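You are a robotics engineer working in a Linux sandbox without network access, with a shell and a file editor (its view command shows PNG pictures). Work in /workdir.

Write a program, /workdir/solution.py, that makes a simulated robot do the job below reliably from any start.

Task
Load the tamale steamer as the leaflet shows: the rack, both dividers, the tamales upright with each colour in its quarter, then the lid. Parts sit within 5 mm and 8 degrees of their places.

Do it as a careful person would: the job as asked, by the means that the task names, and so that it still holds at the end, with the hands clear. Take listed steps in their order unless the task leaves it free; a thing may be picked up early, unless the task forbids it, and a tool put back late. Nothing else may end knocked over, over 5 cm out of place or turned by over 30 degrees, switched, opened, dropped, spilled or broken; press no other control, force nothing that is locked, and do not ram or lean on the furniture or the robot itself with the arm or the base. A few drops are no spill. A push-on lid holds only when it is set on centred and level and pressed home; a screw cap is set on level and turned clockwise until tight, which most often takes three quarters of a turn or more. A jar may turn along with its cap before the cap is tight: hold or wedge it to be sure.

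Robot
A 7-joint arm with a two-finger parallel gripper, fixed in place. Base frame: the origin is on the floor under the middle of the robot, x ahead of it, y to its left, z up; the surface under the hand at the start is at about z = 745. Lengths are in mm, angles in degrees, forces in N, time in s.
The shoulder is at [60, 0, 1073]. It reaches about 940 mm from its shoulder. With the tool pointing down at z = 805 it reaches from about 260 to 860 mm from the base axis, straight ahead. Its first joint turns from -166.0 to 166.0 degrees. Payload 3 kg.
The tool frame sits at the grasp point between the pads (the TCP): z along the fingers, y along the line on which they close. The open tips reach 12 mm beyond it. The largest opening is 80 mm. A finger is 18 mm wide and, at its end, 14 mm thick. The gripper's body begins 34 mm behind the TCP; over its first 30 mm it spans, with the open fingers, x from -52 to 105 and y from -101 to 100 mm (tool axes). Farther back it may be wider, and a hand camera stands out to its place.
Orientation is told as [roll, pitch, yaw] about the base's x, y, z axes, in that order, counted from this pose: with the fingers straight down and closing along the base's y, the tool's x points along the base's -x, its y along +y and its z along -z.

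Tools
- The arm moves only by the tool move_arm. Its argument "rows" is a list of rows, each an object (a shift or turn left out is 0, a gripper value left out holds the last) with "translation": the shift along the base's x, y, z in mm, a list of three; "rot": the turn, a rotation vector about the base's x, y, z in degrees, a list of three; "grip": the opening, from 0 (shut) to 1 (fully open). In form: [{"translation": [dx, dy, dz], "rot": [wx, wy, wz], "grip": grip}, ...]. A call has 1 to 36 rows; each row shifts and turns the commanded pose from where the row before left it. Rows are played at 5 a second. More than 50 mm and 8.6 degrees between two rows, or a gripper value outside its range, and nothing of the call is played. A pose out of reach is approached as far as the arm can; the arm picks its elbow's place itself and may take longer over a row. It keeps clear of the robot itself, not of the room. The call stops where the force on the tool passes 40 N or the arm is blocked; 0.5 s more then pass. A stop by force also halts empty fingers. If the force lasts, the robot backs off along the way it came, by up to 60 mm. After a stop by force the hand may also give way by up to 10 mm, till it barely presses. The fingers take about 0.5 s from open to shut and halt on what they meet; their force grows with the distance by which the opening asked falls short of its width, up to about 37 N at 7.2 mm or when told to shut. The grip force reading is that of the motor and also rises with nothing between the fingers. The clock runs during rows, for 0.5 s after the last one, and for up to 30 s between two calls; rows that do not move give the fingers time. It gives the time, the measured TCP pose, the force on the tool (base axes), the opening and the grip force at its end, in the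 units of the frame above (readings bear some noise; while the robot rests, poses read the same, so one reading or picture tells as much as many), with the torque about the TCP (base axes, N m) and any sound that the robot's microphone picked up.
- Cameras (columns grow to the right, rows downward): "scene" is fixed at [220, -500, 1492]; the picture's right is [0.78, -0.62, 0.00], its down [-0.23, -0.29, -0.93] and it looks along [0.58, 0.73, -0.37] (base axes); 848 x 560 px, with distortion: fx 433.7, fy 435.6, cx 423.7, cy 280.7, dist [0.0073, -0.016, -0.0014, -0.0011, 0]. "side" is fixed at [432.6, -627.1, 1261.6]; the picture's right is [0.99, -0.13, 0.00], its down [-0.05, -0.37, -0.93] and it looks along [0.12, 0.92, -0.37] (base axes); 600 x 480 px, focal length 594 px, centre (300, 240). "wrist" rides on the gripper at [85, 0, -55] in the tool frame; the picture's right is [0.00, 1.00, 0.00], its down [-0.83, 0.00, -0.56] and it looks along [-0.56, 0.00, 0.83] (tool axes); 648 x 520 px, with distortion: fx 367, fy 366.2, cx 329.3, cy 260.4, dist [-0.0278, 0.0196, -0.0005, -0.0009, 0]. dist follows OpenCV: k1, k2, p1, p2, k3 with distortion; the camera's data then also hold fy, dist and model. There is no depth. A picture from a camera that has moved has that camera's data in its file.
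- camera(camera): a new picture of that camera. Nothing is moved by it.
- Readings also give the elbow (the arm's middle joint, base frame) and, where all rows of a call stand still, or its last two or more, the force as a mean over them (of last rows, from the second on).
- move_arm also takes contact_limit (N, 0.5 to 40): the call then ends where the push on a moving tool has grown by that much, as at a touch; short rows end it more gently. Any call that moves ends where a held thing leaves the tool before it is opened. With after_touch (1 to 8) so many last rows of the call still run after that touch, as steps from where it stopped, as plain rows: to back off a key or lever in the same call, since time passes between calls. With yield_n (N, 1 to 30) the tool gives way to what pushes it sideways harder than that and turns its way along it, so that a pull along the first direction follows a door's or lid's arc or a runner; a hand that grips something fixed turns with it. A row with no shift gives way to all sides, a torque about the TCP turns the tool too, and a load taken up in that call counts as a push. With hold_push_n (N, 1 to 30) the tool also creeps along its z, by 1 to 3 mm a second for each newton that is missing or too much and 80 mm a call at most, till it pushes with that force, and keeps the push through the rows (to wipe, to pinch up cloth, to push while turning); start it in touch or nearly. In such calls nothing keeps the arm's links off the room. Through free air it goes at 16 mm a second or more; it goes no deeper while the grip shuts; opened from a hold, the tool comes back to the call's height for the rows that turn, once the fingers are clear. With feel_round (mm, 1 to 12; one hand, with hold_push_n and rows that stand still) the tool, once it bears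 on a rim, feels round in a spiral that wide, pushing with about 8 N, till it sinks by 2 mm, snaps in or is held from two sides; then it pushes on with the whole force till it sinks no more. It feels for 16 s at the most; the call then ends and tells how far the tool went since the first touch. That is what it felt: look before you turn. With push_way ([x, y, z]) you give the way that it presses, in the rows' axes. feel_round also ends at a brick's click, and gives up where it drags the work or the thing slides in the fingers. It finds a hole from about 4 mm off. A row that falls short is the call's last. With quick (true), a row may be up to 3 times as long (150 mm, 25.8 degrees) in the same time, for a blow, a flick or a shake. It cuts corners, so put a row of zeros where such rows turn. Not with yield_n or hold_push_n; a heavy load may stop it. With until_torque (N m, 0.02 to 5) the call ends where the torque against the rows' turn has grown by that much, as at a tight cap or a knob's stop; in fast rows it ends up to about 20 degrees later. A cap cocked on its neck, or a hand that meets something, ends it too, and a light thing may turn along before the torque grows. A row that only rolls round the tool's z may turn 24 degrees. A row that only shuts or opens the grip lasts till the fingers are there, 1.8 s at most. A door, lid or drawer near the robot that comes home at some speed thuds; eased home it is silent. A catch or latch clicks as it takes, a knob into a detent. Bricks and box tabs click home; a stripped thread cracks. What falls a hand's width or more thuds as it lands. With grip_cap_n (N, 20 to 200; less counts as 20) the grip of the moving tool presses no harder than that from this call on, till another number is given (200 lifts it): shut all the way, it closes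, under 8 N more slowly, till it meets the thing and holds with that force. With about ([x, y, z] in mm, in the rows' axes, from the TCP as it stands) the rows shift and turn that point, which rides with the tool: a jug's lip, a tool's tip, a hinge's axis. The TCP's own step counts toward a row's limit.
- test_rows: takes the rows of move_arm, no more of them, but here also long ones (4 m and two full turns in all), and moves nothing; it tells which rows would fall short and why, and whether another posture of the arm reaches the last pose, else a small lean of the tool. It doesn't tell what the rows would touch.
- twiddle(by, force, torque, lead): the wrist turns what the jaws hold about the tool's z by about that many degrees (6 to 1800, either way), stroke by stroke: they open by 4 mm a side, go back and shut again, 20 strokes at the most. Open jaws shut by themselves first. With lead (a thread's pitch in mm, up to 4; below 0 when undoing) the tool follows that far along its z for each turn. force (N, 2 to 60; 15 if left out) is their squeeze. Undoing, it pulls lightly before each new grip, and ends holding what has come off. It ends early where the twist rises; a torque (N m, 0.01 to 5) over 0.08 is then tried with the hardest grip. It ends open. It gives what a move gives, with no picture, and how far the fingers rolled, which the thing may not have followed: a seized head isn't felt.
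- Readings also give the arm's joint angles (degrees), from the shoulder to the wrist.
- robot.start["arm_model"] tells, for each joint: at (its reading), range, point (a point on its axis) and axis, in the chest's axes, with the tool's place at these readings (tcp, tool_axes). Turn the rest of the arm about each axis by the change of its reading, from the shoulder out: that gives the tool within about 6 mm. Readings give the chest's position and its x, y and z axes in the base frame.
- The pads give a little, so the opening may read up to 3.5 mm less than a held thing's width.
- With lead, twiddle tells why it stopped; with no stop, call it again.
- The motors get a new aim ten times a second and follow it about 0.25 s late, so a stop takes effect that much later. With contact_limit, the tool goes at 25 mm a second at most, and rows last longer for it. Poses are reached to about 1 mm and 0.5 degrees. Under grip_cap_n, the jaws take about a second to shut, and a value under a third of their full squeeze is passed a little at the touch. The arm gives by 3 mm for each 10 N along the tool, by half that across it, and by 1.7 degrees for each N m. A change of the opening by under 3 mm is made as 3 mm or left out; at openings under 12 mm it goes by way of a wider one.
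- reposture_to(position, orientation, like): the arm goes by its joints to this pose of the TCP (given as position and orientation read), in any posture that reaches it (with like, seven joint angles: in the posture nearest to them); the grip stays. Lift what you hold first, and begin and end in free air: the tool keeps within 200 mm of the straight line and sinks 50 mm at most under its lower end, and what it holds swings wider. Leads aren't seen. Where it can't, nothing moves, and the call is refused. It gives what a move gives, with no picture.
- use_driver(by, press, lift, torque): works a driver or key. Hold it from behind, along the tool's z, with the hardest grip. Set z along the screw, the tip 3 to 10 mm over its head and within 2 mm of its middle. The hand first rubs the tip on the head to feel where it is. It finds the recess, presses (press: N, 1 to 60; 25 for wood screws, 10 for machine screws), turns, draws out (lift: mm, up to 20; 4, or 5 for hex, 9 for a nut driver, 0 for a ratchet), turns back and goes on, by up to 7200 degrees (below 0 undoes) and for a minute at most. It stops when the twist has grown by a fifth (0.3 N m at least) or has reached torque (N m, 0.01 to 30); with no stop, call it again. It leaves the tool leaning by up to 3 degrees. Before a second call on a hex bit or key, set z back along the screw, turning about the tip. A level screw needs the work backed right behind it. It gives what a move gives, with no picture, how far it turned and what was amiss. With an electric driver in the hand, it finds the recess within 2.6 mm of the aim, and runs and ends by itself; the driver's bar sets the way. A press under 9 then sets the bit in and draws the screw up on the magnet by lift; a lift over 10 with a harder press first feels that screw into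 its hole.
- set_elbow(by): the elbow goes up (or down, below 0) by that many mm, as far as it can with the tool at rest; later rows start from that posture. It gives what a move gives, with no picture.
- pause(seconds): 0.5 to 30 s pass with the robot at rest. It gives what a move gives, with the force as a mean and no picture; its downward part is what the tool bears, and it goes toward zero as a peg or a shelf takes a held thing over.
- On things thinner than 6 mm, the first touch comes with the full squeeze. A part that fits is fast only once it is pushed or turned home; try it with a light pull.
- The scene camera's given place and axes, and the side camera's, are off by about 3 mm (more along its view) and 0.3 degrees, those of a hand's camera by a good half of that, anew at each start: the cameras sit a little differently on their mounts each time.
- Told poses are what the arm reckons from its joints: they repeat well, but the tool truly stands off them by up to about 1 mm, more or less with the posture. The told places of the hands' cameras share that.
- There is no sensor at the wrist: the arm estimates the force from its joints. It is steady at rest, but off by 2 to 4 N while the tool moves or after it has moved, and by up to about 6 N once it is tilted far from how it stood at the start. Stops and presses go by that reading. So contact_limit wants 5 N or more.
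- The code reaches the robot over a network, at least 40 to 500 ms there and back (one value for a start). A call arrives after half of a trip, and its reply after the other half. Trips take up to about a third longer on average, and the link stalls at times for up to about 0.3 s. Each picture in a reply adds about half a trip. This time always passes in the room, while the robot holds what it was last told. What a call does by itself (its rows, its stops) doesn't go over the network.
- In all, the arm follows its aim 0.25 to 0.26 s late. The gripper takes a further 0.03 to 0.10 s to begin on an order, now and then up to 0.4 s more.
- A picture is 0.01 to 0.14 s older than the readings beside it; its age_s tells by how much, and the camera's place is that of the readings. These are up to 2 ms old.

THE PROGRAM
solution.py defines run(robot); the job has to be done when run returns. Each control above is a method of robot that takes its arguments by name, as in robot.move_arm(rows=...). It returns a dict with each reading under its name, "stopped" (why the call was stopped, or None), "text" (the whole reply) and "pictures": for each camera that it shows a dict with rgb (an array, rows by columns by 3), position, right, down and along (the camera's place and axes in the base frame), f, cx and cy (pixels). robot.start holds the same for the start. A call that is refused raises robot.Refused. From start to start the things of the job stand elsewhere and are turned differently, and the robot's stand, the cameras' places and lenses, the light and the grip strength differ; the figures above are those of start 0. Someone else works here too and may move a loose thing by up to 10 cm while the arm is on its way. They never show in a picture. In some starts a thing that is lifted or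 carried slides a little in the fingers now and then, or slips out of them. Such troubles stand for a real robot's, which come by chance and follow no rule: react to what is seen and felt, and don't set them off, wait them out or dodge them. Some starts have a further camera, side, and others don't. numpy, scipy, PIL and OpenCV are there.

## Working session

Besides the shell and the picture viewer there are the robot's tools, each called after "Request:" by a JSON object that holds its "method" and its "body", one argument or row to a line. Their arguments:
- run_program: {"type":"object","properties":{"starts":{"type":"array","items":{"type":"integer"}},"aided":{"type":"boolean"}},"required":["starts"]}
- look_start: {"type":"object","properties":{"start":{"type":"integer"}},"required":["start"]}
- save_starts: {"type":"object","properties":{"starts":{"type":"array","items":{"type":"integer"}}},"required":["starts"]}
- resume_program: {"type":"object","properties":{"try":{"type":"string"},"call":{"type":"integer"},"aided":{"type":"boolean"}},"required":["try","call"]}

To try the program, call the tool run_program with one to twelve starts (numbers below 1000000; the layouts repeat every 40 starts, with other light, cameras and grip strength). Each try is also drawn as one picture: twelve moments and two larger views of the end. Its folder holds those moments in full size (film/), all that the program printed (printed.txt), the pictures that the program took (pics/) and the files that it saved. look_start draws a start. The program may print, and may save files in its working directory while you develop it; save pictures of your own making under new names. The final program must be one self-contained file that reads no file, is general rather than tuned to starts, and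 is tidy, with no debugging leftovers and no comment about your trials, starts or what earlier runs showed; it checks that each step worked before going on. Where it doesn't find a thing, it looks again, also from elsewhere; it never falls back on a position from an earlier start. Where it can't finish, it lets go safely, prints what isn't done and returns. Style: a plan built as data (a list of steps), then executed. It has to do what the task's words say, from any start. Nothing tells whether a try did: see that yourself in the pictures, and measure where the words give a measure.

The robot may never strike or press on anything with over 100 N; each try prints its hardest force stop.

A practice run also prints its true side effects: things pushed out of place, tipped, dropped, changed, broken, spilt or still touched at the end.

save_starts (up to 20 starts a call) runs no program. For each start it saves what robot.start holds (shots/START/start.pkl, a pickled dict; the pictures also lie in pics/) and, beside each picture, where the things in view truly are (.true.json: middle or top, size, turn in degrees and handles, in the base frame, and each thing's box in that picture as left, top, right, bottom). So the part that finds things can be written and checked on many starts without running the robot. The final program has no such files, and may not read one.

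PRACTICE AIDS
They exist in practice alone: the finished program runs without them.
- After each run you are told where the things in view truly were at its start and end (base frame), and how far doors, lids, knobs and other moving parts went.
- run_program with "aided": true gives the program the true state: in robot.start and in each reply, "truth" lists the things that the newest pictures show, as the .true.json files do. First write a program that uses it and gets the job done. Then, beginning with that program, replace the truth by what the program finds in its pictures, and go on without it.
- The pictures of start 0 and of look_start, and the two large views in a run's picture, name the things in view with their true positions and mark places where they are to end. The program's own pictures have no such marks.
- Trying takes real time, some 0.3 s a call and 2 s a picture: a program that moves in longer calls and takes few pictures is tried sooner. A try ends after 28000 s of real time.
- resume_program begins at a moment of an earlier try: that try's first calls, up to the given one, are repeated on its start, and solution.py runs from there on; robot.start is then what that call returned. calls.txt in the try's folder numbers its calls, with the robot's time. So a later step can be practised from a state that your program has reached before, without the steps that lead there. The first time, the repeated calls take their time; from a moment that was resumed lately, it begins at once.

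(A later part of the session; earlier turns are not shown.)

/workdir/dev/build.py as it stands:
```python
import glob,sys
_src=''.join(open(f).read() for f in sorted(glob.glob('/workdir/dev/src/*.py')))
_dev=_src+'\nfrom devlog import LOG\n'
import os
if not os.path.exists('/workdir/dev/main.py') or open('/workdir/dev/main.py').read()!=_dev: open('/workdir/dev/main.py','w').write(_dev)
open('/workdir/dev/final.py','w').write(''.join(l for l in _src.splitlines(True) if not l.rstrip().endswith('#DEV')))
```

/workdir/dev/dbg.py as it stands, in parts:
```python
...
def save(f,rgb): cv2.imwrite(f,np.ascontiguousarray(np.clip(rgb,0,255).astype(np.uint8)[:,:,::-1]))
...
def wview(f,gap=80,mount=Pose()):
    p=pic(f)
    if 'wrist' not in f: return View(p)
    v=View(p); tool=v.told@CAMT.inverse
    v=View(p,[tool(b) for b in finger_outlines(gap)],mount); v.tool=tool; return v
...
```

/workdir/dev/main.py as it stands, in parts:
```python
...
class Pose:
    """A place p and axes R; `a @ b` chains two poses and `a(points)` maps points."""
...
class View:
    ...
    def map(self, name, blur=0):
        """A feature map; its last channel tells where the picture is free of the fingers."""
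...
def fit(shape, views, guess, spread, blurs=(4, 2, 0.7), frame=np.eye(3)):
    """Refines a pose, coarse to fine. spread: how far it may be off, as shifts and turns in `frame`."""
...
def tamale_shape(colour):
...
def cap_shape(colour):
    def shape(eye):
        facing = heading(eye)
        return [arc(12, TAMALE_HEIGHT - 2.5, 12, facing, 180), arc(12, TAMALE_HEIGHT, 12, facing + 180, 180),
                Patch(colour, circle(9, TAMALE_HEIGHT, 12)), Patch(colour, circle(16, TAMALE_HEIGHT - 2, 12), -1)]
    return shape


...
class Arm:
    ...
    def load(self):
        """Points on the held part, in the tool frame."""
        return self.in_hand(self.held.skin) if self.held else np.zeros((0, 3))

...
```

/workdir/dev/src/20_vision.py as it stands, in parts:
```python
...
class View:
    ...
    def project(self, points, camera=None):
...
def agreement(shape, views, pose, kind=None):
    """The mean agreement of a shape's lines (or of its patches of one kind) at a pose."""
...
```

```bash
cd /workdir; cat dev/devlog.py; cat dev/place_stats.py; grep -v -e '  mv' -e world runs/014_start21/log.txt | head -120 | cut -c1-200
```

```text
import numpy as np, pickle, json, time
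np.set_printoptions(precision=1,suppress=True,linewidth=200)
class Log:
    def __init__(s): s.f=None; s.n=0; s.truth=None; s.pics=[]; s.job=None; s.t0=time.time(); s.seen={}
    def say(s,*a):
        if s.f is None: s.f=open('log.txt','a')
        s.f.write(f'[{s.n}] '+' '.join(f'{x:.2f}' if isinstance(x,(float,np.floating)) else str(x) for x in a)+'\n'); s.f.flush()
    def move(s,arm,r,goal,opt):
        import main as M
        R=M.Rotation.from_euler('xyz',r['orientation'],degrees=True).as_matrix()@M.DOWN
        s.say('  mv',np.array(r['position']),'err',np.array(r['position'])-goal.p,float(np.linalg.norm(M.turn_of(R@goal.R.T))),'F',np.array(r['force']),'gap',r['finger_gap'],opt or '',('STOP '+r['stopped'][:110]) if r['stopped'] else '', ('SOUND '+str(r.get('sound')) if 'sound' in r else ''), *[k for k in r if k not in KNOWN])
    def true(s,name,p):
        c=[t for t in (s.truth or []) if all(w in t['name'] for w in name.split())]
        return min(c,key=lambda t:np.linalg.norm(np.array(t['centre'])-p)) if c else None
    def cmp(s,name,pose):
        if pose is None: return 'NONE'
        h={'rack':36,'divider':45,'tamale':50,'lid':23.5,'pot':67.5}[name.split()[-1]]; c=pose((0,0,h)); t=s.true(name,c)
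        out=f'{c} yaw {pose.yaw:.1f} tilt {pose.tilt:.1f}'
        if t: out+=f" | true {c-t['centre']} dyaw {(pose.yaw-t['yaw']+45)%90-45:.1f} tilt {t['tilt']}"
        return out
    def keep(s,**k):
        if s.pics: s.pics[-1].setdefault('fits',[]).append(k); pickle.dump(s.pics,open('pics.pkl','wb'))
    def part(s,tag,part,view,pose,arm=None):
        import main as M
        x=''
        if pose is not None:
            if arm is not None:
                a=arm.pose.inverse@pose; x=f'slid {a((0,0,50))-arm.in_hand((0,0,50))} {M.turn_of(a.R@arm.in_hand.R.T)}'
            elif tag in('check','slot'): r=s.job.pot.inverse@pose; x=f'inpot {r.p} {M.wrap(r.yaw,90):.1f}'
            elif part.pose: x=f'moved {pose.p-part.pose.p}'
        s.say(tag,part.name,s.cmp(part.name,pose),x)
        g=(arm.pose@arm.in_hand) if arm else part.pose
        s.keep(tag=tag,name=part.name,pose=None if pose is None else (pose.p,pose.R),guess=None if g is None else (g.p,g.R))
    def pot(s,job,view,pose):
        import main as M
        s.say('pot',s.cmp('pot',pose),'' if pose is None else f'moved {pose.p-job.pot.p} q {M.agreement(M.pot_shape,[view],pose):.2f}')
        s.keep(tag='pot',name='pot',pose=None if pose is None else (pose.p,pose.R),guess=(job.pot.p,job.pot.R))
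    def world(s,job):
        s.truth=[t for L in s.seen.values() for t in L]
        s.say('world pot',s.cmp('pot',job.pot),'leaflet',job.leaflet and job.board.inverse(job.leaflet.p))
        for p in job.parts:
            if not p.loaded: s.say('world',p.name,s.cmp(p.name,p.pose))
KNOWN={"joints allow a turn about the tool's z of",'mean force','stopped','text','time_s','position','orientation','force','torque','finger_gap','gripper_force','joint angles','elbow','chest position','chest axes','pictures','truth'}
LOG=Log()
class Rec:
    def __init__(s,robot): s.r=robot; s.start=robot.start; s.Refused=robot.Refused
    def __getattr__(s,k):
        f=getattr(s.r,k)
        def g(**kw):
            r=f(**kw); LOG.n+=1
            if k=='camera':
                LOG.truth=r.get('truth'); LOG.seen[LOG.n]=LOG.truth or []; a=LOG.job.arm
                LOG.pics.append(dict(n=LOG.n,cam=kw['camera'],truth=LOG.truth,gap=a.gap,tool=(a.pose.p,a.pose.R),mount=(a.mount.p,a.mount.R),held=a.held and a.held.name,in_hand=a.held and (a.in_hand.p,a.in_hand.R)))
            if k=='test_rows' and 'fall short' in r['text']: LOG.say('  test',r['text'][:200])
            return r
        return g
from dbg import *
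import re
np.set_printoptions(precision=1)
for run in sys.argv[1:]:
    P=rpics(run); L=open('/workdir/runs/'+run+'/log.txt').read().splitlines()
    ns=sorted(P)
    for n,n2 in zip(ns,ns[1:]):
        p=P[n]
        if not(p['held'] and 'tamale' in p['held'] and any(f['tag']=='pot' for f in p.get('fits',[]))): continue
        tool=Pose(*p['tool']); g=lambda q,w,at:min([t for t in q['truth'] if w in t['name']],key=lambda t:apart(t['centre'],at))
        t=g(p,p['held'],tool.p); pot=g(p,'pot',tool.p); pot=Pose(pot['centre'],about_z(wrap(pot['yaw']-heading(pot['centre'])+90,180)+heading(pot['centre'])-90))
        mv=[l for l in L if re.match(r'\[(\d+)\]',l) and n<int(l[1:l.index(']')])<n2 and 'contact' in l]
        if not mv: continue
        end=np.array(re.search(r'mv \[(.*?)\]',mv[-1]).group(1).split(),float)
        t2=g(P[n2],p['held'],end); loc=pot.inverse(t2['centre']); a=np.abs(loc[:2]); ideal=np.sign(loc[:2])*((55,24) if a[0]>a[1] else (24,55))
        y=pot.R.T@tool.R[:,1]
        f=Pose(pot.inverse(end),pot.R.T@tool.R)(finger_skin(35)); f=f[f[:,2]<f[:,2].min()+4]
        over=any((f[i*len(f)//2:(i+1)*len(f)//2,k]*np.sign(ideal[k])).min()<1 for i in (0,1) for k in (0,1))
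        print(run,n,p['held'][:3],ideal,'close-radial %4.0f'%wrap(heading(y)-heading(ideal),180),'lean %.1f'%Pose(R=tool.R@DOWN).tilt,'over',int(over),'gap',p['gap'],'tcp-top %.1f'%(tool.p[2]-t['centre'][2]-50),'endz',end[2],'foot-deck %.1f'%(end[2]-(tool.p[2]-t['centre'][2])-832.5),'STOP' in mv[-1],'err',loc[:2]-ideal,'tilt',t2['tilt'])
[0] == find the board
[0] == find the parts
[9] == check the hand camera
[18] mount [-0.1  1.1  1.3] [-0.1  0.1  0. ] 0.45
[18] == put the rack in
[22] pot [427.9 298.6 821.5] yaw -46.3 tilt 0.0 | true [-0.1 -1.4  0.5] dyaw -1.3 tilt 0 moved [0. 0. 0.] q 0.62
[23] grip rack load 1.29 [ 0.  0. 75.] 444.07 43.85
[25] hover rack [136.2 525.1 789.1] yaw -54.5 tilt 0.2 | true [ 0.2 -0.9 -0.9] dyaw -0.5 tilt 0 moved [-1.8 -1.2  0.2]
[33] held rack [428.6 299.  942.2] yaw -135.8 tilt 0.7 | true [ 0.6 -1.  -0.8] dyaw 0.2 tilt 1 slid [-0.2 -0.6  0.2] [-0.4  0.1 -0.1]
[33] pot [427.9 298.6 821.5] yaw -46.3 tilt 0.0 | true [-0.1 -1.4  0.5] dyaw -1.3 tilt 0 moved [0. 0. 0.] q 0.09
[41] pot [427.7 298.2 821.5] yaw -46.2 tilt 0.0 | true [-0.3 -1.8  0.5] dyaw -1.2 tilt 0 moved [0. 0. 0.] q 0.62
[41] check rack [427.4 298.6 793. ] yaw -136.3 tilt 0.3 | true [ 0.4 -1.4 -1. ] dyaw -0.3 tilt 0 inpot [-0.6  0.2  3. ] -0.1
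[41] == put the lower divider in
[42] grip lower divider load 1.38 [ 0.  0. 81.] 528.82 62.77
[44] hover lower divider [243.8 589.6 799. ] yaw -45.0 tilt 0.0 | true [-0.2 -0.4  0. ] dyaw -0.0 tilt 0 moved [0.1 1.6 0. ]
[52] pot [427.5 299.1 821.5] yaw -46.2 tilt 0.0 | true [-0.5 -0.9  0.5] dyaw -1.2 tilt 0 moved [-0.2  0.9  0. ] q 0.53
[52] slot rack [427.5 298.7 792.9] yaw -136.3 tilt 0.4 | true [ 0.5 -1.3 -1.1] dyaw -0.3 tilt 0 inpot [ 0.2 -0.1  2.9] -0.2
[61] pot [427.6 298.8 821.5] yaw -46.2 tilt 0.0 | true [-0.4 -1.2  0.5] dyaw -1.2 tilt 0 moved [0. 0. 0.] q 0.63
[61] check lower divider [426.8 298.9 827.5] yaw -46.4 tilt 0.0 | true [-1.2 -0.1  0.5] dyaw -0.4 tilt 0 inpot [-0.7 -0.5 28.5] -0.2
[61] check rack [427.  298.8 793. ] yaw -136.3 tilt 0.2 | true [-0.  -1.2 -1. ] dyaw -0.3 tilt 0 inpot [-0.6 -0.4  3. ] -0.1
[61] == put the upper divider in
[62] grip upper divider load 3.38 [-20.   0.  81.] 581.56 62.85
[64] hover upper divider [280.  623.9 799. ] yaw -44.9 tilt 0.0 | true [ 1.  -2.1  0. ] dyaw 0.1 tilt 0 moved [1.4 1.2 0. ]
[72] pot [426.8 299.1 821.5] yaw -46.2 tilt 0.0 | true [-1.2 -0.9  0.5] dyaw -1.2 tilt 0 moved [-0.8  0.3  0. ] q 0.58
[72] slot rack [427.5 298.8 792.8] yaw -136.4 tilt 0.2 | true [ 0.5 -1.2 -1.2] dyaw -0.4 tilt 0 inpot [0.7 0.3 2.8] -0.1
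[81] pot [427.9 298.7 821.5] yaw -46.3 tilt 0.0 | true [-0.1 -1.3  0.5] dyaw -1.3 tilt 0 moved [0. 0. 0.] q 0.61
[81] check upper divider [426.1 299.4 827.5] yaw -136.2 tilt 0.0 | true [-1.9 -1.6  0.5] dyaw -0.2 tilt 0 inpot [-1.6 -0.8 28.5] 0.1
[81] check rack [427.4 298.8 793. ] yaw -136.3 tilt 0.3 | true [ 0.4 -1.2 -1. ] dyaw -0.3 tilt 0 inpot [-0.5 -0.2  3. ] -0.1
[81] == stand the first green tamale in
[82] grip green tamale load 1.04 [  0.   0. 100.] 366.29 -2.15
[84] hover green tamale [515.4  18.4 801.6] yaw 0.0 tilt 0.0 | true [ 0.4 -1.6 -2.4] dyaw 44.0 tilt 0 moved [ 1.6  1.3 -2.4]
[90] seat 42.00 0.00 room 4.67 twist -37.32
[92] held green tamale [484.1 274.2 956.2] yaw -4.0 tilt 0.9 | true [ 1.1 -1.8 -1.8] dyaw 44.0 tilt 1 slid [-0.8 -0.9 -0.4] [-0.5  0.5 -0. ]
[92] pot [427.6 299.2 821.5] yaw -46.3 tilt 0.0 | true [-0.4 -0.8  0.5] dyaw -1.3 tilt 0 moved [-0.3  0.4  0. ] q 0.60
[93] seat 42.00 0.00 room 5.20 twist -37.87
[100] pot [427.4 299.3 821.5] yaw -46.3 tilt 0.0 | true [-0.6 -0.7  0.5] dyaw -1.3 tilt 0 moved [-0.1  0.1  0. ] q 0.73
[100] check green tamale [482.7 275.  832.5] yaw -46.3 tilt 0.0 | true [-0.3 -1.   0.5] dyaw 1.7 tilt 0 inpot [55.7 23.2 28.5] -0.0
[100] == stand the second green tamale in
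[101] grip green tamale load 1.07 [  0.   0. 100.] 524.48 -30.52
[103] hover green tamale [363.  534.9 802.2] yaw 0.0 tilt 0.0 | true [ 1.  -1.1 -1.8] dyaw -45.0 tilt 0 moved [ 1.6  1.7 -1.8]
[109] seat 60.00 1.30 room 4.45 twist 6.78
[111] held green tamale [482.8 318.9 956.4] yaw 13.5 tilt 2.1 | true [ 0.8 -1.1 -1.6] dyaw -44.5 tilt 2 slid [-0.5 -0.2 -0. ] [ 0.4 -0.8 -0. ]
[111] pot [427.3 299.  821.5] yaw -46.3 tilt 0.0 | true [-0.7 -1.   0.5] dyaw -1.3 tilt 0 moved [-0.1 -0.3  0. ] q 0.53
[112] seat 60.00 1.30 room 4.38 twist 6.91
[119] pot [427.7 298.7 821.5] yaw -46.3 tilt 0.0 | true [-0.3 -1.3  0.5] dyaw -1.3 tilt 0 moved [ 0.4 -0.3  0. ] q 0.74
[119] check green tamale [482.3 319.1 832.5] yaw -46.3 tilt 0.0 | true [ 0.3 -1.9  0.5] dyaw -15.3 tilt 0 inpot [23.  53.6 28.5] -0.0
[119] check green tamale [483.1 274.9 832.5] yaw -46.3 tilt 0.0 | true [ 0.1 -1.1  0.5] dyaw 1.7 tilt 0 inpot [55.5 23.5 28.5] -0.0
[119] == stand the first red tamale in
[120] grip red tamale load 1.03 [  0.   0. 100.] 286.45 7.07
[122] hover red tamale [201.4 348.6 801.9] yaw 0.0 tilt 0.0 | true [ 0.4 -0.4 -2.1] dyaw -2.0 tilt 0 moved [ 0.8  1.8 -2.1]
[128] seat 54.00 0.00 room 5.01 twist 40.58
[130] held red tamale [451.  354.2 954.9] yaw 8.0 tilt 0.8 | true [ 0.  -0.8 -1.1] dyaw -2.0 tilt 1 slid [-0.   0.1  0.5] [-0.7 -0.8 -0. ]
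[130] pot [427.8 298.3 821.5] yaw -46.3 tilt 0.0 | true [-0.2 -1.7  0.5] dyaw -1.3 tilt 0 moved [ 0.1 -0.4  0. ] q 0.63
[131] seat 54.00 0.00 room 5.01 twist 40.16
[138] pot [428.1 298.4 821.5] yaw -46.3 tilt 0.0 | true [ 0.1 -1.6  0.5] dyaw -1.3 tilt 0 moved [0.3 0.1 0. ] q 0.75
[138] check green tamale [482.5 319.5 832.5] yaw -46.3 tilt 0.0 | true [ 0.5 -1.5  0.5] dyaw -15.3 tilt 0 inpot [22.4 53.9 28.5] -0.0
[138] check red tamale [452.5 352.3 832.5] yaw -46.3 tilt 0.0 | true [ 0.5 -1.7  0.5] dyaw 33.7 tilt 0 inpot [-22.1  54.9  28.5] -0.0
[138] == stand the second red tamale in
[139] grip red tamale load 1.65 [  0.   0. 100.] 484.46 35.72
[141] hover red tamale [394.5 465.  802. ] yaw 0.0 tilt 0.0 | true [ 0.5 -1.  -2. ] dyaw 34.0 tilt 0 moved [ 0.4  0.2 -2. ]
[147] seat 84.00 0.00 room 4.50 twist 82.15
[149] held red tamale [407.4 354.  955.9] yaw 37.7 tilt 1.5 | true [ 0.4 -1.  -2.1] dyaw 33.7 tilt 1 slid [-0.   0.1 -0. ] [ 0.8  0.9 -0. ]
[149] pot [428.6 298.1 821.5] yaw -46.3 tilt 0.0 | true [ 0.6 -1.9  0.5] dyaw -1.3 tilt 0 moved [ 0.5 -0.3  0. ] q 0.47
[150] seat 87.00 0.00 room 4.00 twist 85.68
[157] pot [428.3 298.  821.5] yaw -46.3 tilt 0.0 | true [ 0.3 -2.   0.5] dyaw -1.3 tilt 0 moved [-0.3 -0.1  0. ] q 0.56
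[157] check red tamale [452.3 352.1 832.5] yaw -46.3 tilt 0.0 | true [ 0.3 -1.9  0.5] dyaw 33.7 tilt 0 inpot [-22.5  54.7  28.5] -0.0
[157] check red tamale [408.2 353.4 832.5] yaw -46.3 tilt 0.0 | true [ 0.2 -1.6  0.5] dyaw 36.7 tilt 0 inpot [-53.9  23.8  28.5] -0.0
[157] == stand the first pink tamale in
[158] grip pink tamale load 1.03 [  0.   0. 100.] 376.18 85.88
[160] hover pink tamale NONE 
[164] grip pink tamale load 1.16 [  0.   0. 100.] 376.55 25.85
[166] hover pink tamale [262.8 418.  803.3] yaw 0.0 tilt 0.0 | true [ 0.8 -1.  -0.7] dyaw 43.0 tilt 0 moved [ 0.3 -0.  -0.7]
[172] seat -48.00 0.00 room 4.67 twist -49.99
[174] held pink tamale [373.7 320.  955.6] yaw -94.2 tilt 0.8 | true [ 0.7 -1.  -1.4] dyaw 42.8 tilt 0 slid [-1. -1.  1.] [ 0.2 -0.9 -0. ]
[174] pot [428.6 299.  821.5] yaw -46.3 tilt 0.0 | true [ 0.6 -1.   0.5] dyaw -1.3 tilt 0 moved [0.3 1.  0. ] q 0.56
[175] seat -51.00 0.00 room 4.86 twist -52.80
[182] pot [428.1 298.6 821.5] yaw -46.3 tilt 0.0 | true [ 0.1 -1.4  0.5] dyaw -1.3 tilt 0 moved [-0.5 -0.4  0. ] q 0.54
[182] check red tamale [407.4 353.6 832.5] yaw -46.3 tilt 0.0 | true [-0.6 -1.4  0.5] dyaw 36.7 tilt 0 inpot [-54.   23.1  28.5] -0.0
[182] check pink tamale [370.8 322.  832.5] yaw -46.3 tilt 0.0 | true [-0.2 -2.   0.5] dyaw 5.7 tilt 0 inpot [-56.4 -25.2  28.5] -0.0
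[182] == stand the second pink tamale in
[183] grip pink tamale load 1.64 [  0.   0. 100.] 500.30 -55.71
[185] hover pink tamale [590.9 257.  803.4] yaw 0.0 tilt 0.0 | true [ 0.9 -1.  -0.6] dyaw 16.0 tilt 0 moved [ 1.   1.7 -0.6]
[191] seat 120.00 1.30 room 3.64 twist 2.94
[193] held pink tamale [371.7 275.6 955.5] yaw 73.4 tilt 1.8 | true [ 0.7 -1.4 -1.5] dyaw 16.4 tilt 2 slid [ 1.1 -0.7  0.6] [-0.1 -0.9  0. ]
[193] pot [428.2 299.4 821.5] yaw -46.3 tilt 0.0 | true [ 0.2 -0.6  0.5] dyaw -1.3 tilt 0 moved [0.2 0.8 0. ] q 0.51
[194] seat 126.00 1.30 room 3.83 twist 8.32
[201] pot [427.9 299.5 821.5] yaw -46.3 tilt 0.0 | true [-0.1 -0.5  0.5] dyaw -1.3 tilt 0 moved [-0.3  0.2  0. ] q 0.52
[201] check pink tamale [370.6 322.  832.5] yaw -46.3 tilt 0.0 | true [-0.4 -2.   0.5] dyaw 5.7 tilt 0 inpot [-55.8 -25.9  28.5] -0.0
[201] check pink tamale [370.2 278.1 832.5] yaw -46.3 tilt 0.0 | true [ 0.2 -0.9  0.5] dyaw -20.3 tilt 0 inpot [-24.5 -56.5  28.5] -0.0
[201] == stand the first yellow tamale in
[202] grip yellow tamale load 1.86 [  0.   0. 100.] 430.70 -38.81
[204] hover yellow tamale [534.2 208.8 802.5] yaw 0.0 tilt 0.0 | true [ 0.2 -1.2 -1.5] dyaw -16.0 tilt 0 moved [-0.2 -0.7 -1.5]
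[210] seat 144.00 0.00 room 5.01 twist 47.45
[212] held yellow tamale [405.  243.2 956.3] yaw 97.3 tilt 1.3 | true [-0.  -0.8 -1.7] dyaw -15.7 tilt 0 slid [ 1.2 -0.1 -0. ] [ 0.6 -0.7 -0. ]
[212] pot [428.  299.3 821.5] yaw -46.3 tilt 0.0 | true [ 0.  -0.7  0.5] dyaw -1.3 tilt 0 moved [ 0.1 -0.2  0. ] q 0.52
[213] seat 147.00 0.00 room 5.00 twist 50.26
[220] pot [427.8 299.1 821.5] yaw -46.3 tilt 0.0 | true [-0.2 -0.9  0.5] dyaw -1.3 tilt 0 moved [-0.2 -0.2  0. ] q 0.54
[220] check pink tamale [370.2 277.2 832.5] yaw -46.3 tilt 0.0 | true [ 0.2 -1.8  0.5] dyaw -20.3 tilt 0 inpot [-24.  -56.8  28.5] -0.0
[220] check yellow tamale [404.  242.9 832.5] yaw -46.3 tilt 0.0 | true [-0.  -1.1  0.5] dyaw 16.7 tilt 0 inpot [ 24.1 -56.   28.5] -0.0
[220] == stand the second yellow tamale in
[221] grip yellow tamale load 1.05 [  0.   0. 100.] 587.93 55.15
[223] hover yellow tamale [696.8 229.1 803.7] yaw 0.0 tilt 0.0 | true [-0.2 -1.9 -0.3] dyaw 24.0 tilt 0 moved [ 1.2 -0.5 -0.3]
[229] seat 108.00 2.60 room 2.28 twist 103.80
[231] held yellow tamale [444.7 242.4 953.4] yaw 61.7 tilt 2.6 | true [ 0.7 -1.6 -1.6] dyaw 29.7 tilt 2 slid [-0.4  0.5  3. ] [ 0.8 -0.8  0. ]
[231] pot [428.2 298.9 821.5] yaw -46.3 tilt 0.0 | true [ 0.2 -1.1  0.5] dyaw -1.3 tilt 0 moved [ 0.4 -0.2  0. ] q 0.60
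[232] seat 99.00 2.60 room 2.78 twist 95.70
[239] pot [428.4 298.9 821.5] yaw -46.3 tilt 0.0 | true [ 0.4 -1.1  0.5] dyaw -1.3 tilt 0 moved [ 0.1 -0.   0. ] q 0.61
[239] check green tamale [483.6 274.5 832.5] yaw -46.3 tilt 0.0 | true [ 0.6 -1.5  0.5] dyaw 1.7 tilt 0 inpot [55.8 23.  28.5] -0.0
[239] check yellow tamale [404.6 242.6 832.5] yaw -46.3 tilt 0.0 | true [ 0.6 -1.4  0.5] dyaw 16.7 tilt 0 inpot [ 24.2 -56.   28.5] -0.0
[239] check yellow tamale [448.7 240.7 832.5] yaw -46.3 tilt 0.0 | true [ 0.7 -1.3  0.5] dyaw 20.7 tilt 0 inpot [ 56.  -25.6  28.5] -0.0
[239] == put the lid on
[242] pot [428.1 298.  821.5] yaw -46.2 tilt 0.0 | true [ 0.1 -2.   0.5] dyaw -1.2 tilt 0 moved [0. 0. 0.] q 0.56
[243] grip lid load 1.64 [ 0.  0. 43.] 520.52 -5.88
[245] hover lid [659.   69.3 777.8] yaw -45.1 tilt 0.5 | true [ 1.  -1.7  0.8] dyaw -0.1 tilt 0 moved [ 1.6  2.4 -0.8]
[253] held lid [427.9 297.4 929.6] yaw -16.2 tilt 1.9 | true [ 0.9 -0.6  1.6] dyaw -0.2 tilt 2 slid [ 0.5 -1.7 -0.1] [-1.9  0.2 -0. ]
[253] pot [428.1 298.  821.5] yaw -46.2 tilt 0.0 | true [ 0.1 -2.   0.5] dyaw -1.2 tilt 0 moved [0. 0. 0.] q 0.35
[261] check lid [426.8 297.9 904.7] yaw -16.2 tilt 0.3 | true [-0.2 -1.1 -0.3] dyaw -0.2 tilt 0 inpot [ -0.9  -0.9 127.2] 30.0
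[261] end real 779.30 cpu 54.92
```

```bash
cd /workdir; grep -v -e '  mv' runs/015_start13/log.txt | head -40 | cut -c1-260; ls runs/015_start13 runs/015_start13/pics | head -60
```

```text
[10] world pot [463.4 407.2 821.5] yaw -44.2 tilt 0.0 | true [0.4 0.2 0.5] dyaw 0.8 tilt 0 leaflet [ 51.8 237.8  -9. ]
[10] world rack [ 91.9 592.7 785.5] yaw -66.6 tilt 5.2 | true [-2.1  3.7 -0.5] dyaw 0.4 tilt 5
[10] world lower divider [276.3 699.5 799. ] yaw -44.9 tilt 0.0 | true [-2.7  2.5  0. ] dyaw 0.1 tilt 0
[10] world upper divider [311.4 735.1 799. ] yaw -44.8 tilt 0.0 | true [-3.6  3.1  0. ] dyaw 0.2 tilt 0
[10] world green tamale [576.7 287.6 804. ] yaw 0.0 tilt 0.0 | true [-0.3  1.6  0. ] dyaw 36.0 tilt 0
[10] world green tamale [422.  619.9 804. ] yaw 0.0 tilt 0.0 | true [-3.   3.9  0. ] dyaw 30.0 tilt 0
[10] world red tamale [161.4 449.3 795. ] yaw 0.0 tilt 0.0 | true [-2.6  4.3  0. ] dyaw -17.0 tilt 0
[10] world red tamale NONE
[10] world pink tamale [762.5 302.5 804. ] yaw 0.0 tilt 0.0 | true [-0.5  1.5  0. ] dyaw -27.0 tilt 0
[10] world pink tamale [318.6 501.7 804. ] yaw 0.0 tilt 0.0 | true [-2.4  3.7  0. ] dyaw -45.0 tilt 0
[10] world yellow tamale [503.8 215.7 804. ] yaw 0.0 tilt 0.0 | true [0.8 1.7 0. ] dyaw -45.0 tilt 0
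[10] world yellow tamale NONE
[10] world lid [623.2  97.1 776.5] yaw -45.5 tilt 1.8 | true [ 1.2 -0.9 -0.5] dyaw 15.5 tilt 0
[23] world pot [463.4 407.2 821.5] yaw -44.2 tilt 0.0 | true [0.4 0.2 0.5] dyaw 0.8 tilt 0 leaflet [ 51.8 237.8  -9. ]
[23] world rack [ 91.9 592.7 785.5] yaw -66.6 tilt 5.2 | true [-2.1  3.7 -0.5] dyaw 0.4 tilt 5
[23] world lower divider [276.3 699.5 799. ] yaw -44.9 tilt 0.0 | true [-2.7  2.5  0. ] dyaw 0.1 tilt 0
[23] world upper divider [311.4 735.1 799. ] yaw -44.8 tilt 0.0 | true [-3.6  3.1  0. ] dyaw 0.2 tilt 0
[23] world green tamale [576.1 285.6 804. ] yaw 0.0 tilt 0.0 | true [-0.9 -0.4  0. ] dyaw 36.0 tilt 0
[23] world green tamale [423.8 616.1 804. ] yaw 0.0 tilt 0.0 | true [-1.2  0.1  0. ] dyaw 30.0 tilt 0
[23] world red tamale [162.5 445.9 795. ] yaw 0.0 tilt 0.0 | true [-1.5  0.9  0. ] dyaw -17.0 tilt 0
[23] world red tamale NONE
[23] world pink tamale [762.1 305.  804. ] yaw 0.0 tilt 0.0 | true [-0.9  4.   0. ] dyaw -27.0 tilt 0
[23] world pink tamale [319.7 498.2 804. ] yaw 0.0 tilt 0.0 | true [-1.3  0.2  0. ] dyaw -45.0 tilt 0
[23] world yellow tamale [501.8 212.8 804. ] yaw 0.0 tilt 0.0 | true [-1.2 -1.2  0. ] dyaw -45.0 tilt 0
[23] world yellow tamale [617.3 362.4 804. ] yaw 0.0 tilt 0.0 | true [-0.7  3.4  0. ] dyaw -45.0 tilt 0
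[23] world lid [623.2  97.1 776.5] yaw -45.5 tilt 1.8 | true [ 1.2 -0.9 -0.5] dyaw 15.5 tilt 0
[38] world pot [463.4 407.2 821.5] yaw -44.2 tilt 0.0 | true [0.4 0.2 0.5] dyaw 0.8 tilt 0 leaflet [ 51.8 237.8  -9. ]
[38] world rack [ 91.9 592.7 785.5] yaw -66.6 tilt 5.2 | true [-2.1  3.7 -0.5] dyaw 0.4 tilt 5
[38] world lower divider [276.3 699.5 799. ] yaw -44.9 tilt 0.0 | true [-2.7  2.5  0. ] dyaw 0.1 tilt 0
[38] world upper divider [311.4 735.1 799. ] yaw -44.8 tilt 0.0 | true [-3.6  3.1  0. ] dyaw 0.2 tilt 0
[38] world green tamale [575.1 290.  804. ] yaw 0.0 tilt 0.0 | true [-1.9  4.   0. ] dyaw 36.0 tilt 0
[38] world green tamale [421.8 619.9 804. ] yaw 0.0 tilt 0.0 | true [-3.2  3.9  0. ] dyaw 30.0 tilt 0
[38] world red tamale [162.5 445.9 795. ] yaw 0.0 tilt 0.0 | true [-1.5  0.9  0. ] dyaw -17.0 tilt 0
[38] world red tamale NONE
[38] world pink tamale [760.7 304.7 804. ] yaw 0.0 tilt 0.0 | true [-2.3  3.7  0. ] dyaw -27.0 tilt 0
[38] world pink tamale [318.6 501.6 804. ] yaw 0.0 tilt 0.0 | true [-2.4  3.6  0. ] dyaw -45.0 tilt 0
[38] world yellow tamale [501.8 212.8 804. ] yaw 0.0 tilt 0.0 | true [-1.2 -1.2  0. ] dyaw -45.0 tilt 0
[38] world yellow tamale [617.5 362.5 804. ] yaw 0.0 tilt 0.0 | true [-0.5  3.5  0. ] dyaw -45.0 tilt 0
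[38] world lid [623.2  97.1 776.5] yaw -45.5 tilt 1.8 | true [ 1.2 -0.9 -0.5] dyaw 15.5 tilt 0
runs/015_start13:
calls.txt
film
film.png
log.txt
pics
printed.txt
solution.py

runs/015_start13/pics:
000_scene.json
000_scene.png
000_side.json
000_side.png
000_wrist.json
000_wrist.png
004_wrist.json
004_wrist.png
007_wrist.json
007_wrist.png
012_wrist.json
012_wrist.png
016_wrist.json
016_wrist.png
020_wrist.json
020_wrist.png
025_wrist.json
025_wrist.png
029_wrist.json
029_wrist.png
033_wrist.json
033_wrist.png
037_wrist.json
037_wrist.png
040_wrist.json
040_wrist.png
044_wrist.json
044_wrist.png
048_wrist.json
048_wrist.png
```

```bash
cd /workdir/dev; cat > t1.py <<'EOF'
from dbg import *
F=sorted(glob.glob('/workdir/runs/015_start13/pics/*_wrist.png'))[1:]
ims=[]
for f in F:
    v=wview(f)
    uv=v.project(np.array([[438,746,795.]]))[0]
    if 0<uv[0]<648 and 0<uv[1]<520:
        im=v.rgb.copy().astype(np.uint8)
        x,y=int(uv[0]),int(uv[1])
        pad=cv2.copyMakeBorder(im,100,100,100,100,0)
        c=cv2.resize(pad[y+20:y+180,x+20:x+180],None,fx=2.5,fy=2.5,interpolation=cv2.INTER_CUBIC)
        m=cv2.copyMakeBorder(v.map('red')[...,0],100,100,100,100,0)[y+20:y+180,x+20:x+180]
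        h=cv2.copyMakeBorder(v.map('husk')[...,0],100,100,100,100,0)[y+20:y+180,x+20:x+180]
        k=cv2.copyMakeBorder(v.map('pink')[...,0],100,100,100,100,0)[y+20:y+180,x+20:x+180]
        mm=cv2.resize((np.dstack([m,h,k])*255).astype(np.uint8),None,fx=2.5,fy=2.5)
        cv2.putText(c,f[-13:],(5,18),0,0.55,(255,255,0),2)
        ims.append(np.vstack([c,mm]))
        g=Pose((438-2,746+3,745))
        pose=fit(tamale_shape('red'),[v],g,(2,2,0,0,0,0),blurs=(2,.7))
        print(f[-13:],uv,pose.p,[round(agreement(tamale_shape('red'),[v],pose,k),2) for k in (None,'red','husk')],[round(agreement(cap_shape('red'),[v],pose,k),2) for k in (None,'red')])
save('m1.png',np.hstack(ims))
EOF
python3 t1.py
```

```text
012_wrist.png [345.61  74.18] [435.52 750.2  745.  ] [np.float64(0.77), np.float32(0.45), np.float32(1.0)] [np.float64(1.0), np.float32(0.46)]
016_wrist.png [ 29.01 453.98] [437.02 750.83 745.  ] [np.float64(0.41), np.float32(0.34), np.float32(0.51)] [np.float64(0.0), np.float32(0.0)]
020_wrist.png [231.84 183.95] [435.95 749.6  745.  ] [np.float64(0.62), np.float32(0.19), np.float32(0.99)] [np.float64(1.01), np.float32(0.35)]
040_wrist.png [104.52 261.02] [435.98 749.79 745.  ] [np.float64(0.69), np.float32(0.58), np.float32(1.0)] [np.float64(0.96), np.float32(0.53)]
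044_wrist.png [471.14 199.18] [435.71 750.55 745.  ] [np.float64(0.81), np.float32(0.28), np.float32(0.99)] [np.float64(0.93), np.float32(0.34)]
```

View /workdir/dev/m1.png

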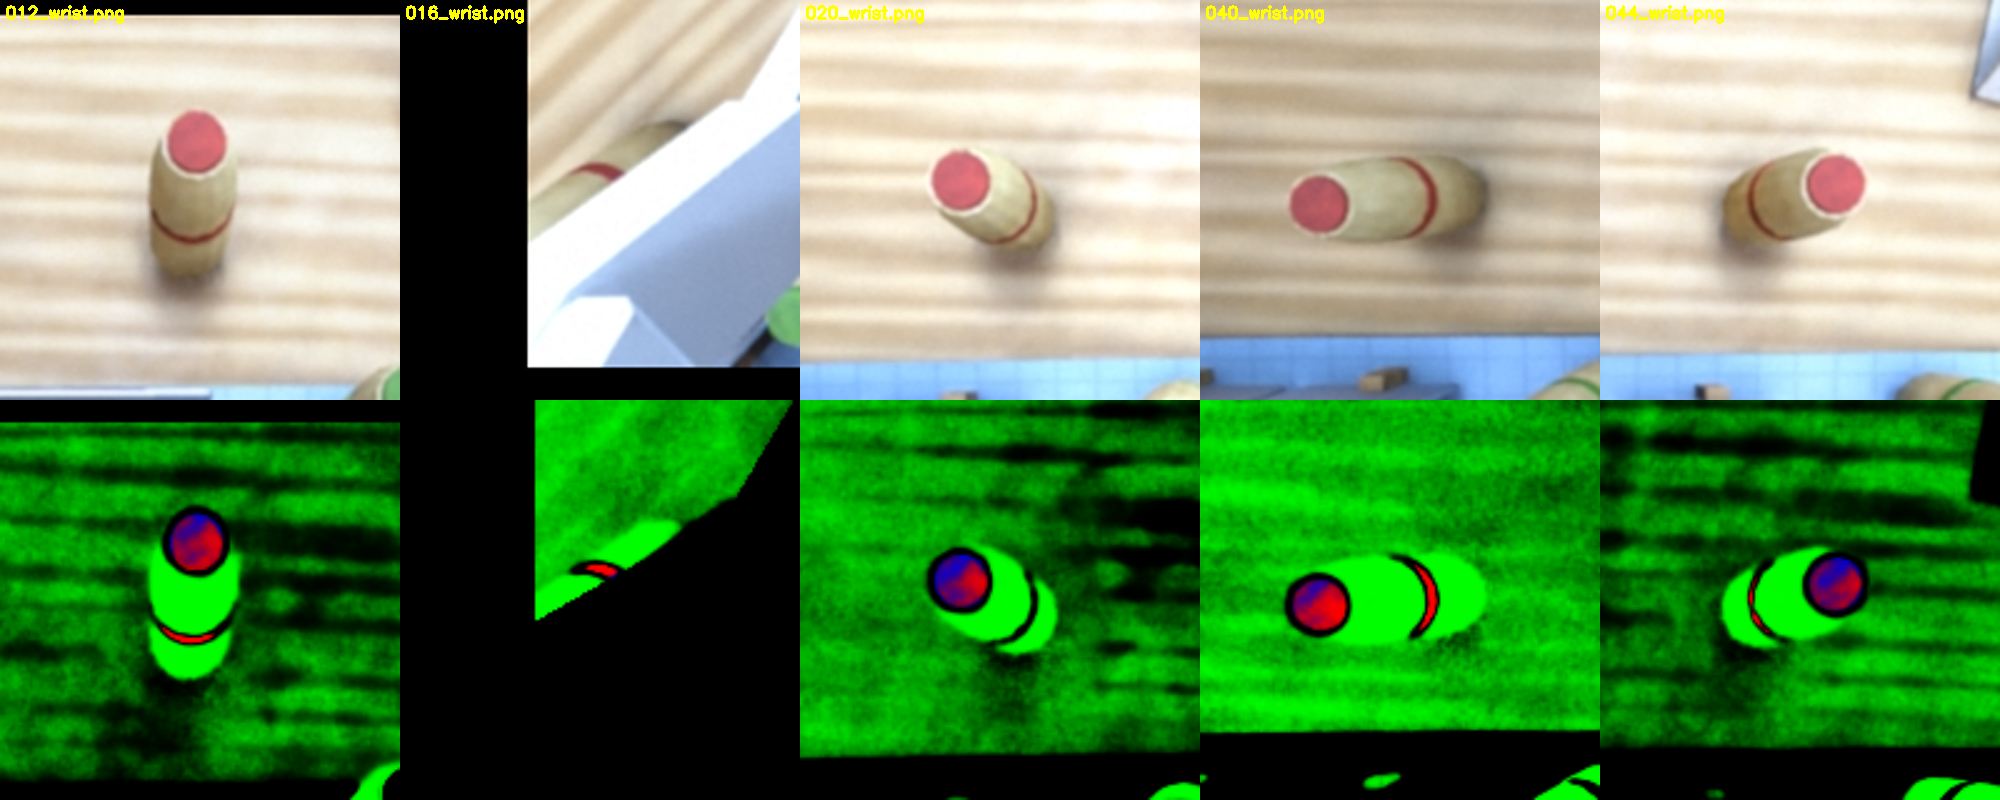

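```bash
cd /workdir/dev; cat colours.py colplot.py; python3 -c "
import pickle
d=pickle.load(open('colours.pkl','rb')); print(type(d),len(d)); print(d[0] if isinstance(d,list) else list(d.items())[0])" | cut -c1-600
```

```text
from dbg import *
import os
def samples(v,T,tag,out):
    for t in T:
        if 'frozen' not in t['name'] or t['tilt']>3 or t['centre'][2]>810: continue
        c=t['name'].split()[1]; g=tpose(t)
        u=v.project(g(np.array([[0,0,0],[0,0,100.]])))
        if u.min()<15 or u[:,0].max()>630 or u[:,1].max()>505: continue
        sh=lambda eye:[f for f in tamale_shape(c)(eye) if isinstance(f,Lines)]
        g=fit(sh,[v],g,(1.5,1.5,0,0,0,0),(2,0.7))
        if agreement(sh,[v],g)<0.5: continue
        eye=g.inverse(v.camera.p); fa=heading(eye)
        def col(P):
            u=v.project(g(P))[None].astype(np.float32)
            if cv2.remap(v.open,u[...,0],u[...,1],cv2.INTER_LINEAR).min()<1: return np.full(3,np.nan)
            return np.median(cv2.remap(blurred(v.rgb,0.6),u[...,0],u[...,1],cv2.INTER_LINEAR)[0],0)
        steep=np.degrees(np.arctan2(eye[2]-50,np.hypot(*eye[:2])))
        out.append(dict(tag=tag,c=c,cap=col(circle(6,100,8)),band=col(circle(18.5,49.8,8,fa,100)),husk=col(np.r_[circle(19,66,4,fa,90),circle(17.5,80,4,fa,90)]),low=col(circle(19,34,6,fa,90)),steep=steep,d=np.linalg.norm(eye),
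          board=np.median(v.rgb[v.map('blue')[...,0]>0.5],0)))
out=[]
for s in sorted(int(x) for x in os.listdir('/workdir/shots')):
    f=f'/workdir/shots/{s}/pics/000_wrist'
    samples(wview(f),json.load(open(f+'.true.json'))['things'],f's{s}',out)
for run in sys.argv[1:]:
    for n,p in list(rpics(run).items())[:60]:
        if p['cam']=='wrist' and p['truth'] and not p['held']: samples(rview(p),p['truth'],f'{run}:{n}',out)
pickle.dump(out,open('colours.pkl','wb')); print(len(out))
import pickle,numpy as np,cv2
D=pickle.load(open('/workdir/dev/colours.pkl','rb'))
ch=lambda c:np.log((c[[0,2]]+4)/(c[1]+4))
C={'green':(0,160,0),'red':(0,0,220),'pink':(220,0,220),'yellow':(0,190,220)}
def plot(pts,title):
    im=np.full((760,520,3),255,np.uint8); P=lambda x:(int(180+x[0]*200),int(230-x[1]*200))
    for k in np.arange(-3,2,0.25):
        cv2.line(im,P((k,-3)),P((k,2)),(0,0,0) if k==0 else (225,225,225)); cv2.line(im,P((-3,k)),P((3,k)),(0,0,0) if k==0 else (225,225,225))
    for x,c,m in pts:
        if np.isfinite(x).all(): cv2.circle(im,P(x),2 if m else 3,c,-1 if m else 1)
    cv2.putText(im,title,(5,18),0,0.55,(0,0,0),1); return im
a=plot([(ch(d['cap']),C[d['c']],1) for d in D]+[(ch(d['band']),C[d['c']],0) for d in D if d['steep']<68]+[(ch(d['husk']),(90,90,90),1) for d in D if d['steep']<72]+[(ch(d['board']),(255,120,0),1) for d in D],'abs (grid .25)')
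b=plot([(ch(d['cap'])-ch(d['husk']),C[d['c']],1) for d in D if d['steep']<72]+[(ch(d['band'])-ch(d['husk']),C[d['c']],0) for d in D if d['steep']<68]+[(ch(d['low'])-ch(d['husk']),(90,90,90),1) for d in D if d['steep']<62],'rel husk')
w=lambda d:ch(d['board'])-np.array([-.23,.23])
c=plot([(ch(d['cap'])-w(d),C[d['c']],1) for d in D]+[(ch(d['band'])-w(d),C[d['c']],0) for d in D if d['steep']<68]+[(ch(d['husk'])-w(d),(90,90,90),1) for d in D if d['steep']<72],'rel board')
cv2.imwrite('/workdir/dev/m1.png',np.hstack([a,b,c]))
<class 'list'> 531
{'tag': 's0', 'c': 'green', 'cap': array([109.36911 , 151.02707 ,  79.575134], dtype=float32), 'band': array([62.159523, 76.26602 , 33.505386], dtype=float32), 'husk': array([137.86328, 112.30252,  75.40714], dtype=float32), 'low': array([127.74834, 106.51662,  78.09685], dtype=float32), 'steep': np.float64(52.16063339053096), 'd': np.float64(449.53294986781134), 'board': array([139., 167., 205.], dtype=float32)}
```

```bash
cd /workdir/dev; ls ../runs/015_start*/pics.pkl; time python3 colours.py 014_start0 014_start1 014_start21 014_start3 014_start4 014_start6 013_start5 013_start7 $(cd ../runs; ls -d 015_*/pics.pkl | cut -d/ -f1); python3 colplot.py
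```

```text
../runs/015_start0/pics.pkl
../runs/015_start12/pics.pkl
../runs/015_start14/pics.pkl
../runs/015_start21/pics.pkl
../runs/015_start3/pics.pkl
../runs/015_start4/pics.pkl
../runs/015_start9/pics.pklTraceback (most recent call last):
  File "/workdir/dev/colours.py", line 25, in <module>
    for n,p in list(rpics(run).items())[:60]:
                    ~~~~~^^^^^
  File "/workdir/dev/dbg.py", line 45, in rpics
    P=pickle.load(open(run+'/pics.pkl','rb')); F=[f for f in sorted(glob.glob(run+'/pics/*.png')) if '/000_' not in f]
                  ~~~~^^^^^^^^^^^^^^^^^^^^^^
FileNotFoundError: [Errno 2] No such file or directory: '/workdir/runs/013_start5/pics.pkl'

real	1m9.180s
user	1m5.328s
sys	0m4.119s
```

View /workdir/dev/m1.png

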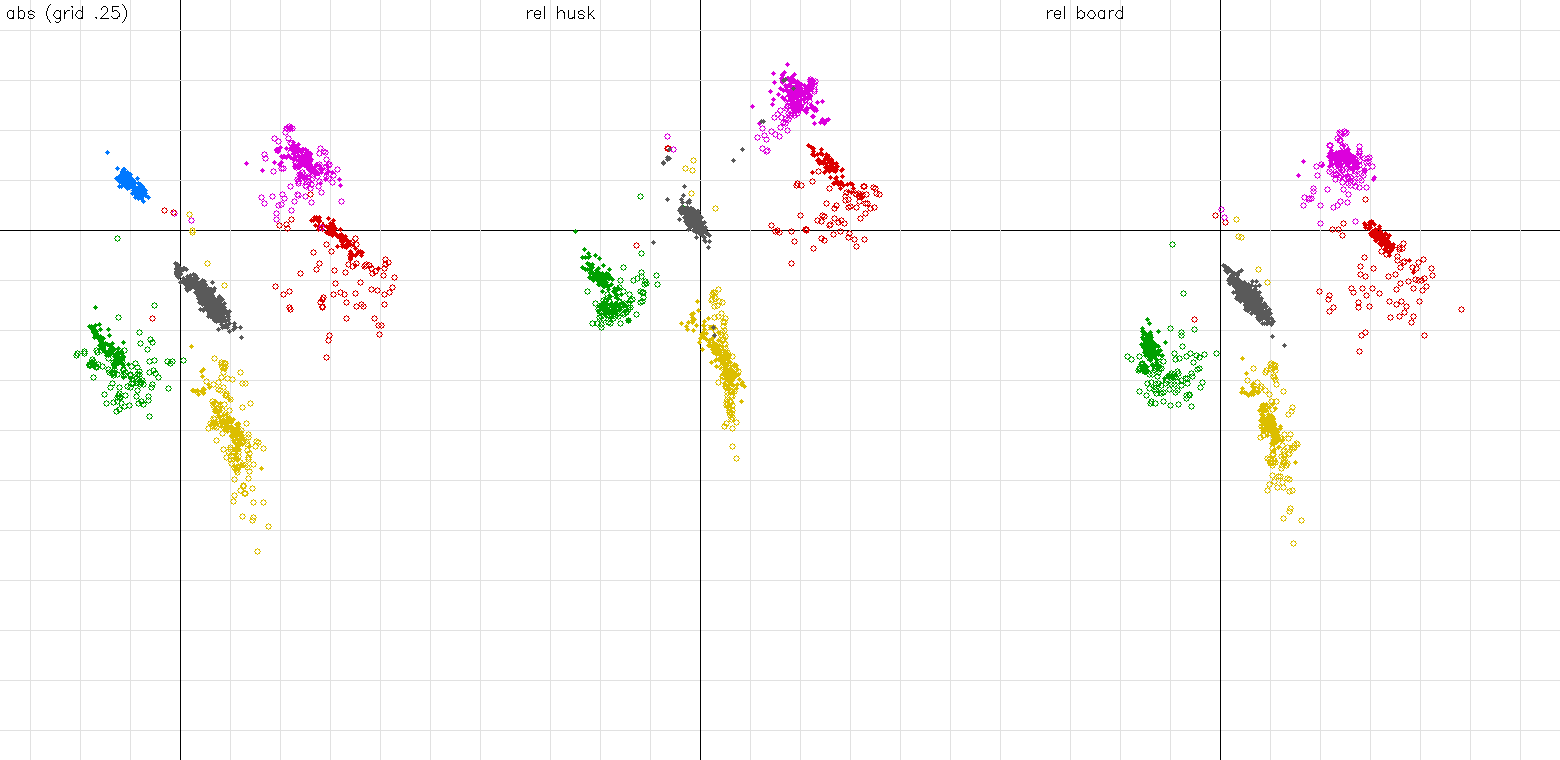

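```bash
cd /workdir/dev; python3 place_stats.py 014_start0 014_start1 014_start21 014_start3 014_start4 014_start6 | cut -c5-
```

```text
start0 106 gre [55. 24.] close-radial   72 lean 0.0 over 1 gap 29.9 tcp-top -2.2 endz 884.1 foot-deck 3.8 True err [1.1 1. ] tilt 0
start0 125 gre [24. 55.] close-radial  -70 lean 0.2 over 1 gap 29.7 tcp-top -1.1 endz 884.3 foot-deck 2.9 True err [-0.9 -0.8] tilt 0
start0 144 red [-24.  55.] close-radial  -73 lean 0.4 over 1 gap 30.6 tcp-top -1.7 endz 884.3 foot-deck 3.5 True err [1.8 1.2] tilt 0
start0 163 red [-55.  24.] close-radial  -70 lean 0.3 over 1 gap 30.6 tcp-top -2.4 endz 884.0 foot-deck 3.9 True err [1.5 1.2] tilt 0
start0 182 pin [-55. -24.] close-radial  -75 lean 0.1 over 1 gap 29.9 tcp-top -0.4 endz 884.2 foot-deck 2.1 True err [0.9 2.5] tilt 0
start0 201 pin [-24. -55.] close-radial  -67 lean 1.0 over 1 gap 29.3 tcp-top -0.6 endz 884.2 foot-deck 2.3 True err [-0.5 -0.6] tilt 0
start21 92 gre [55. 24.] close-radial  -73 lean 0.1 over 1 gap 30.1 tcp-top -2.2 endz 884.0 foot-deck 3.7 True err [ 0.9 -2.1] tilt 0
start21 111 gre [24. 55.] close-radial  -68 lean 1.3 over 1 gap 29.9 tcp-top -1.7 endz 883.9 foot-deck 3.1 True err [-0.7 -2. ] tilt 0
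start21 130 red [-24.  55.] close-radial  -76 lean 0.4 over 1 gap 29.7 tcp-top -0.6 endz 883.9 foot-deck 2.0 True err [2.8 0.2] tilt 0
start21 149 red [-55.  24.] close-radial  -74 lean 0.3 over 1 gap 30.6 tcp-top -2.1 endz 883.9 foot-deck 3.5 True err [2.  0.7] tilt 0
start21 174 pin [-55. -24.] close-radial  -73 lean 0.2 over 1 gap 29.2 tcp-top -0.4 endz 885.1 foot-deck 3.0 True err [-2.3  0.7] tilt 0
start21 193 pin [-24. -55.] close-radial  -68 lean 1.5 over 1 gap 29.2 tcp-top -0.9 endz 884.8 foot-deck 3.2 True err [-2.2 -0.9] tilt 0
start21 212 yel [ 24. -55.] close-radial  -76 lean 0.4 over 1 gap 30.4 tcp-top -1.7 endz 884.2 foot-deck 3.4 True err [-1.4 -1.6] tilt 0
start21 231 yel [ 55. -24.] close-radial  -65 lean 2.4 over 1 gap 28.1 tcp-top 1.3 endz 884.4 foot-deck 0.6 True err [ 0.2 -2.9] tilt 0
start3 92 gre [55. 24.] close-radial  -75 lean 0.5 over 1 gap 26.6 tcp-top 5.3 endz 887.5 foot-deck -0.3 True err [-1.3 -1.4] tilt 0
start4 94 gre [55. 24.] close-radial  -76 lean 0.2 over 1 gap 30.4 tcp-top -1.4 endz 884.0 foot-deck 2.9 True err [ 2.3 -3.5] tilt 0
start6 94 gre [55. 24.] close-radial   74 lean 0.0 over 1 gap 30.9 tcp-top -1.9 endz 884.2 foot-deck 3.6 True err [-1.3 -1.4] tilt 0
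start6 113 gre [24. 55.] close-radial  -71 lean 0.2 over 1 gap 30.1 tcp-top -0.5 endz 885.2 foot-deck 3.2 True err [0.  0.2] tilt 0
start6 132 red [-24.  55.] close-radial  -73 lean 0.3 over 1 gap 30.2 tcp-top -2.3 endz 884.7 foot-deck 4.5 True err [2.1 0.9] tilt 0
start6 168 red [-55.  24.] close-radial  -68 lean 1.1 over 1 gap 30.9 tcp-top -2.1 endz 885.0 foot-deck 4.6 True err [1.3 0. ] tilt 0
start6 187 pin [-55. -24.] close-radial  -73 lean 0.3 over 1 gap 29.4 tcp-top 0.0 endz 885.3 foot-deck 2.8 True err [-0.2  1.4] tilt 0
start6 206 pin [-24. -55.] close-radial  -68 lean 1.6 over 1 gap 30.2 tcp-top -0.6 endz 885.3 foot-deck 3.4 True err [-0.7 -0.9] tilt 0
start6 225 yel [ 24. -55.] close-radial  -75 lean 0.1 over 1 gap 30.4 tcp-top -0.8 endz 884.8 foot-deck 3.1 True err [2.9 1.3] tilt 0
start6 244 yel [ 55. -24.] close-radial  -68 lean 1.2 over 1 gap 30.1 tcp-top -0.8 endz 884.8 foot-deck 3.1 True err [ 0.9 -3.6] tilt 0
```

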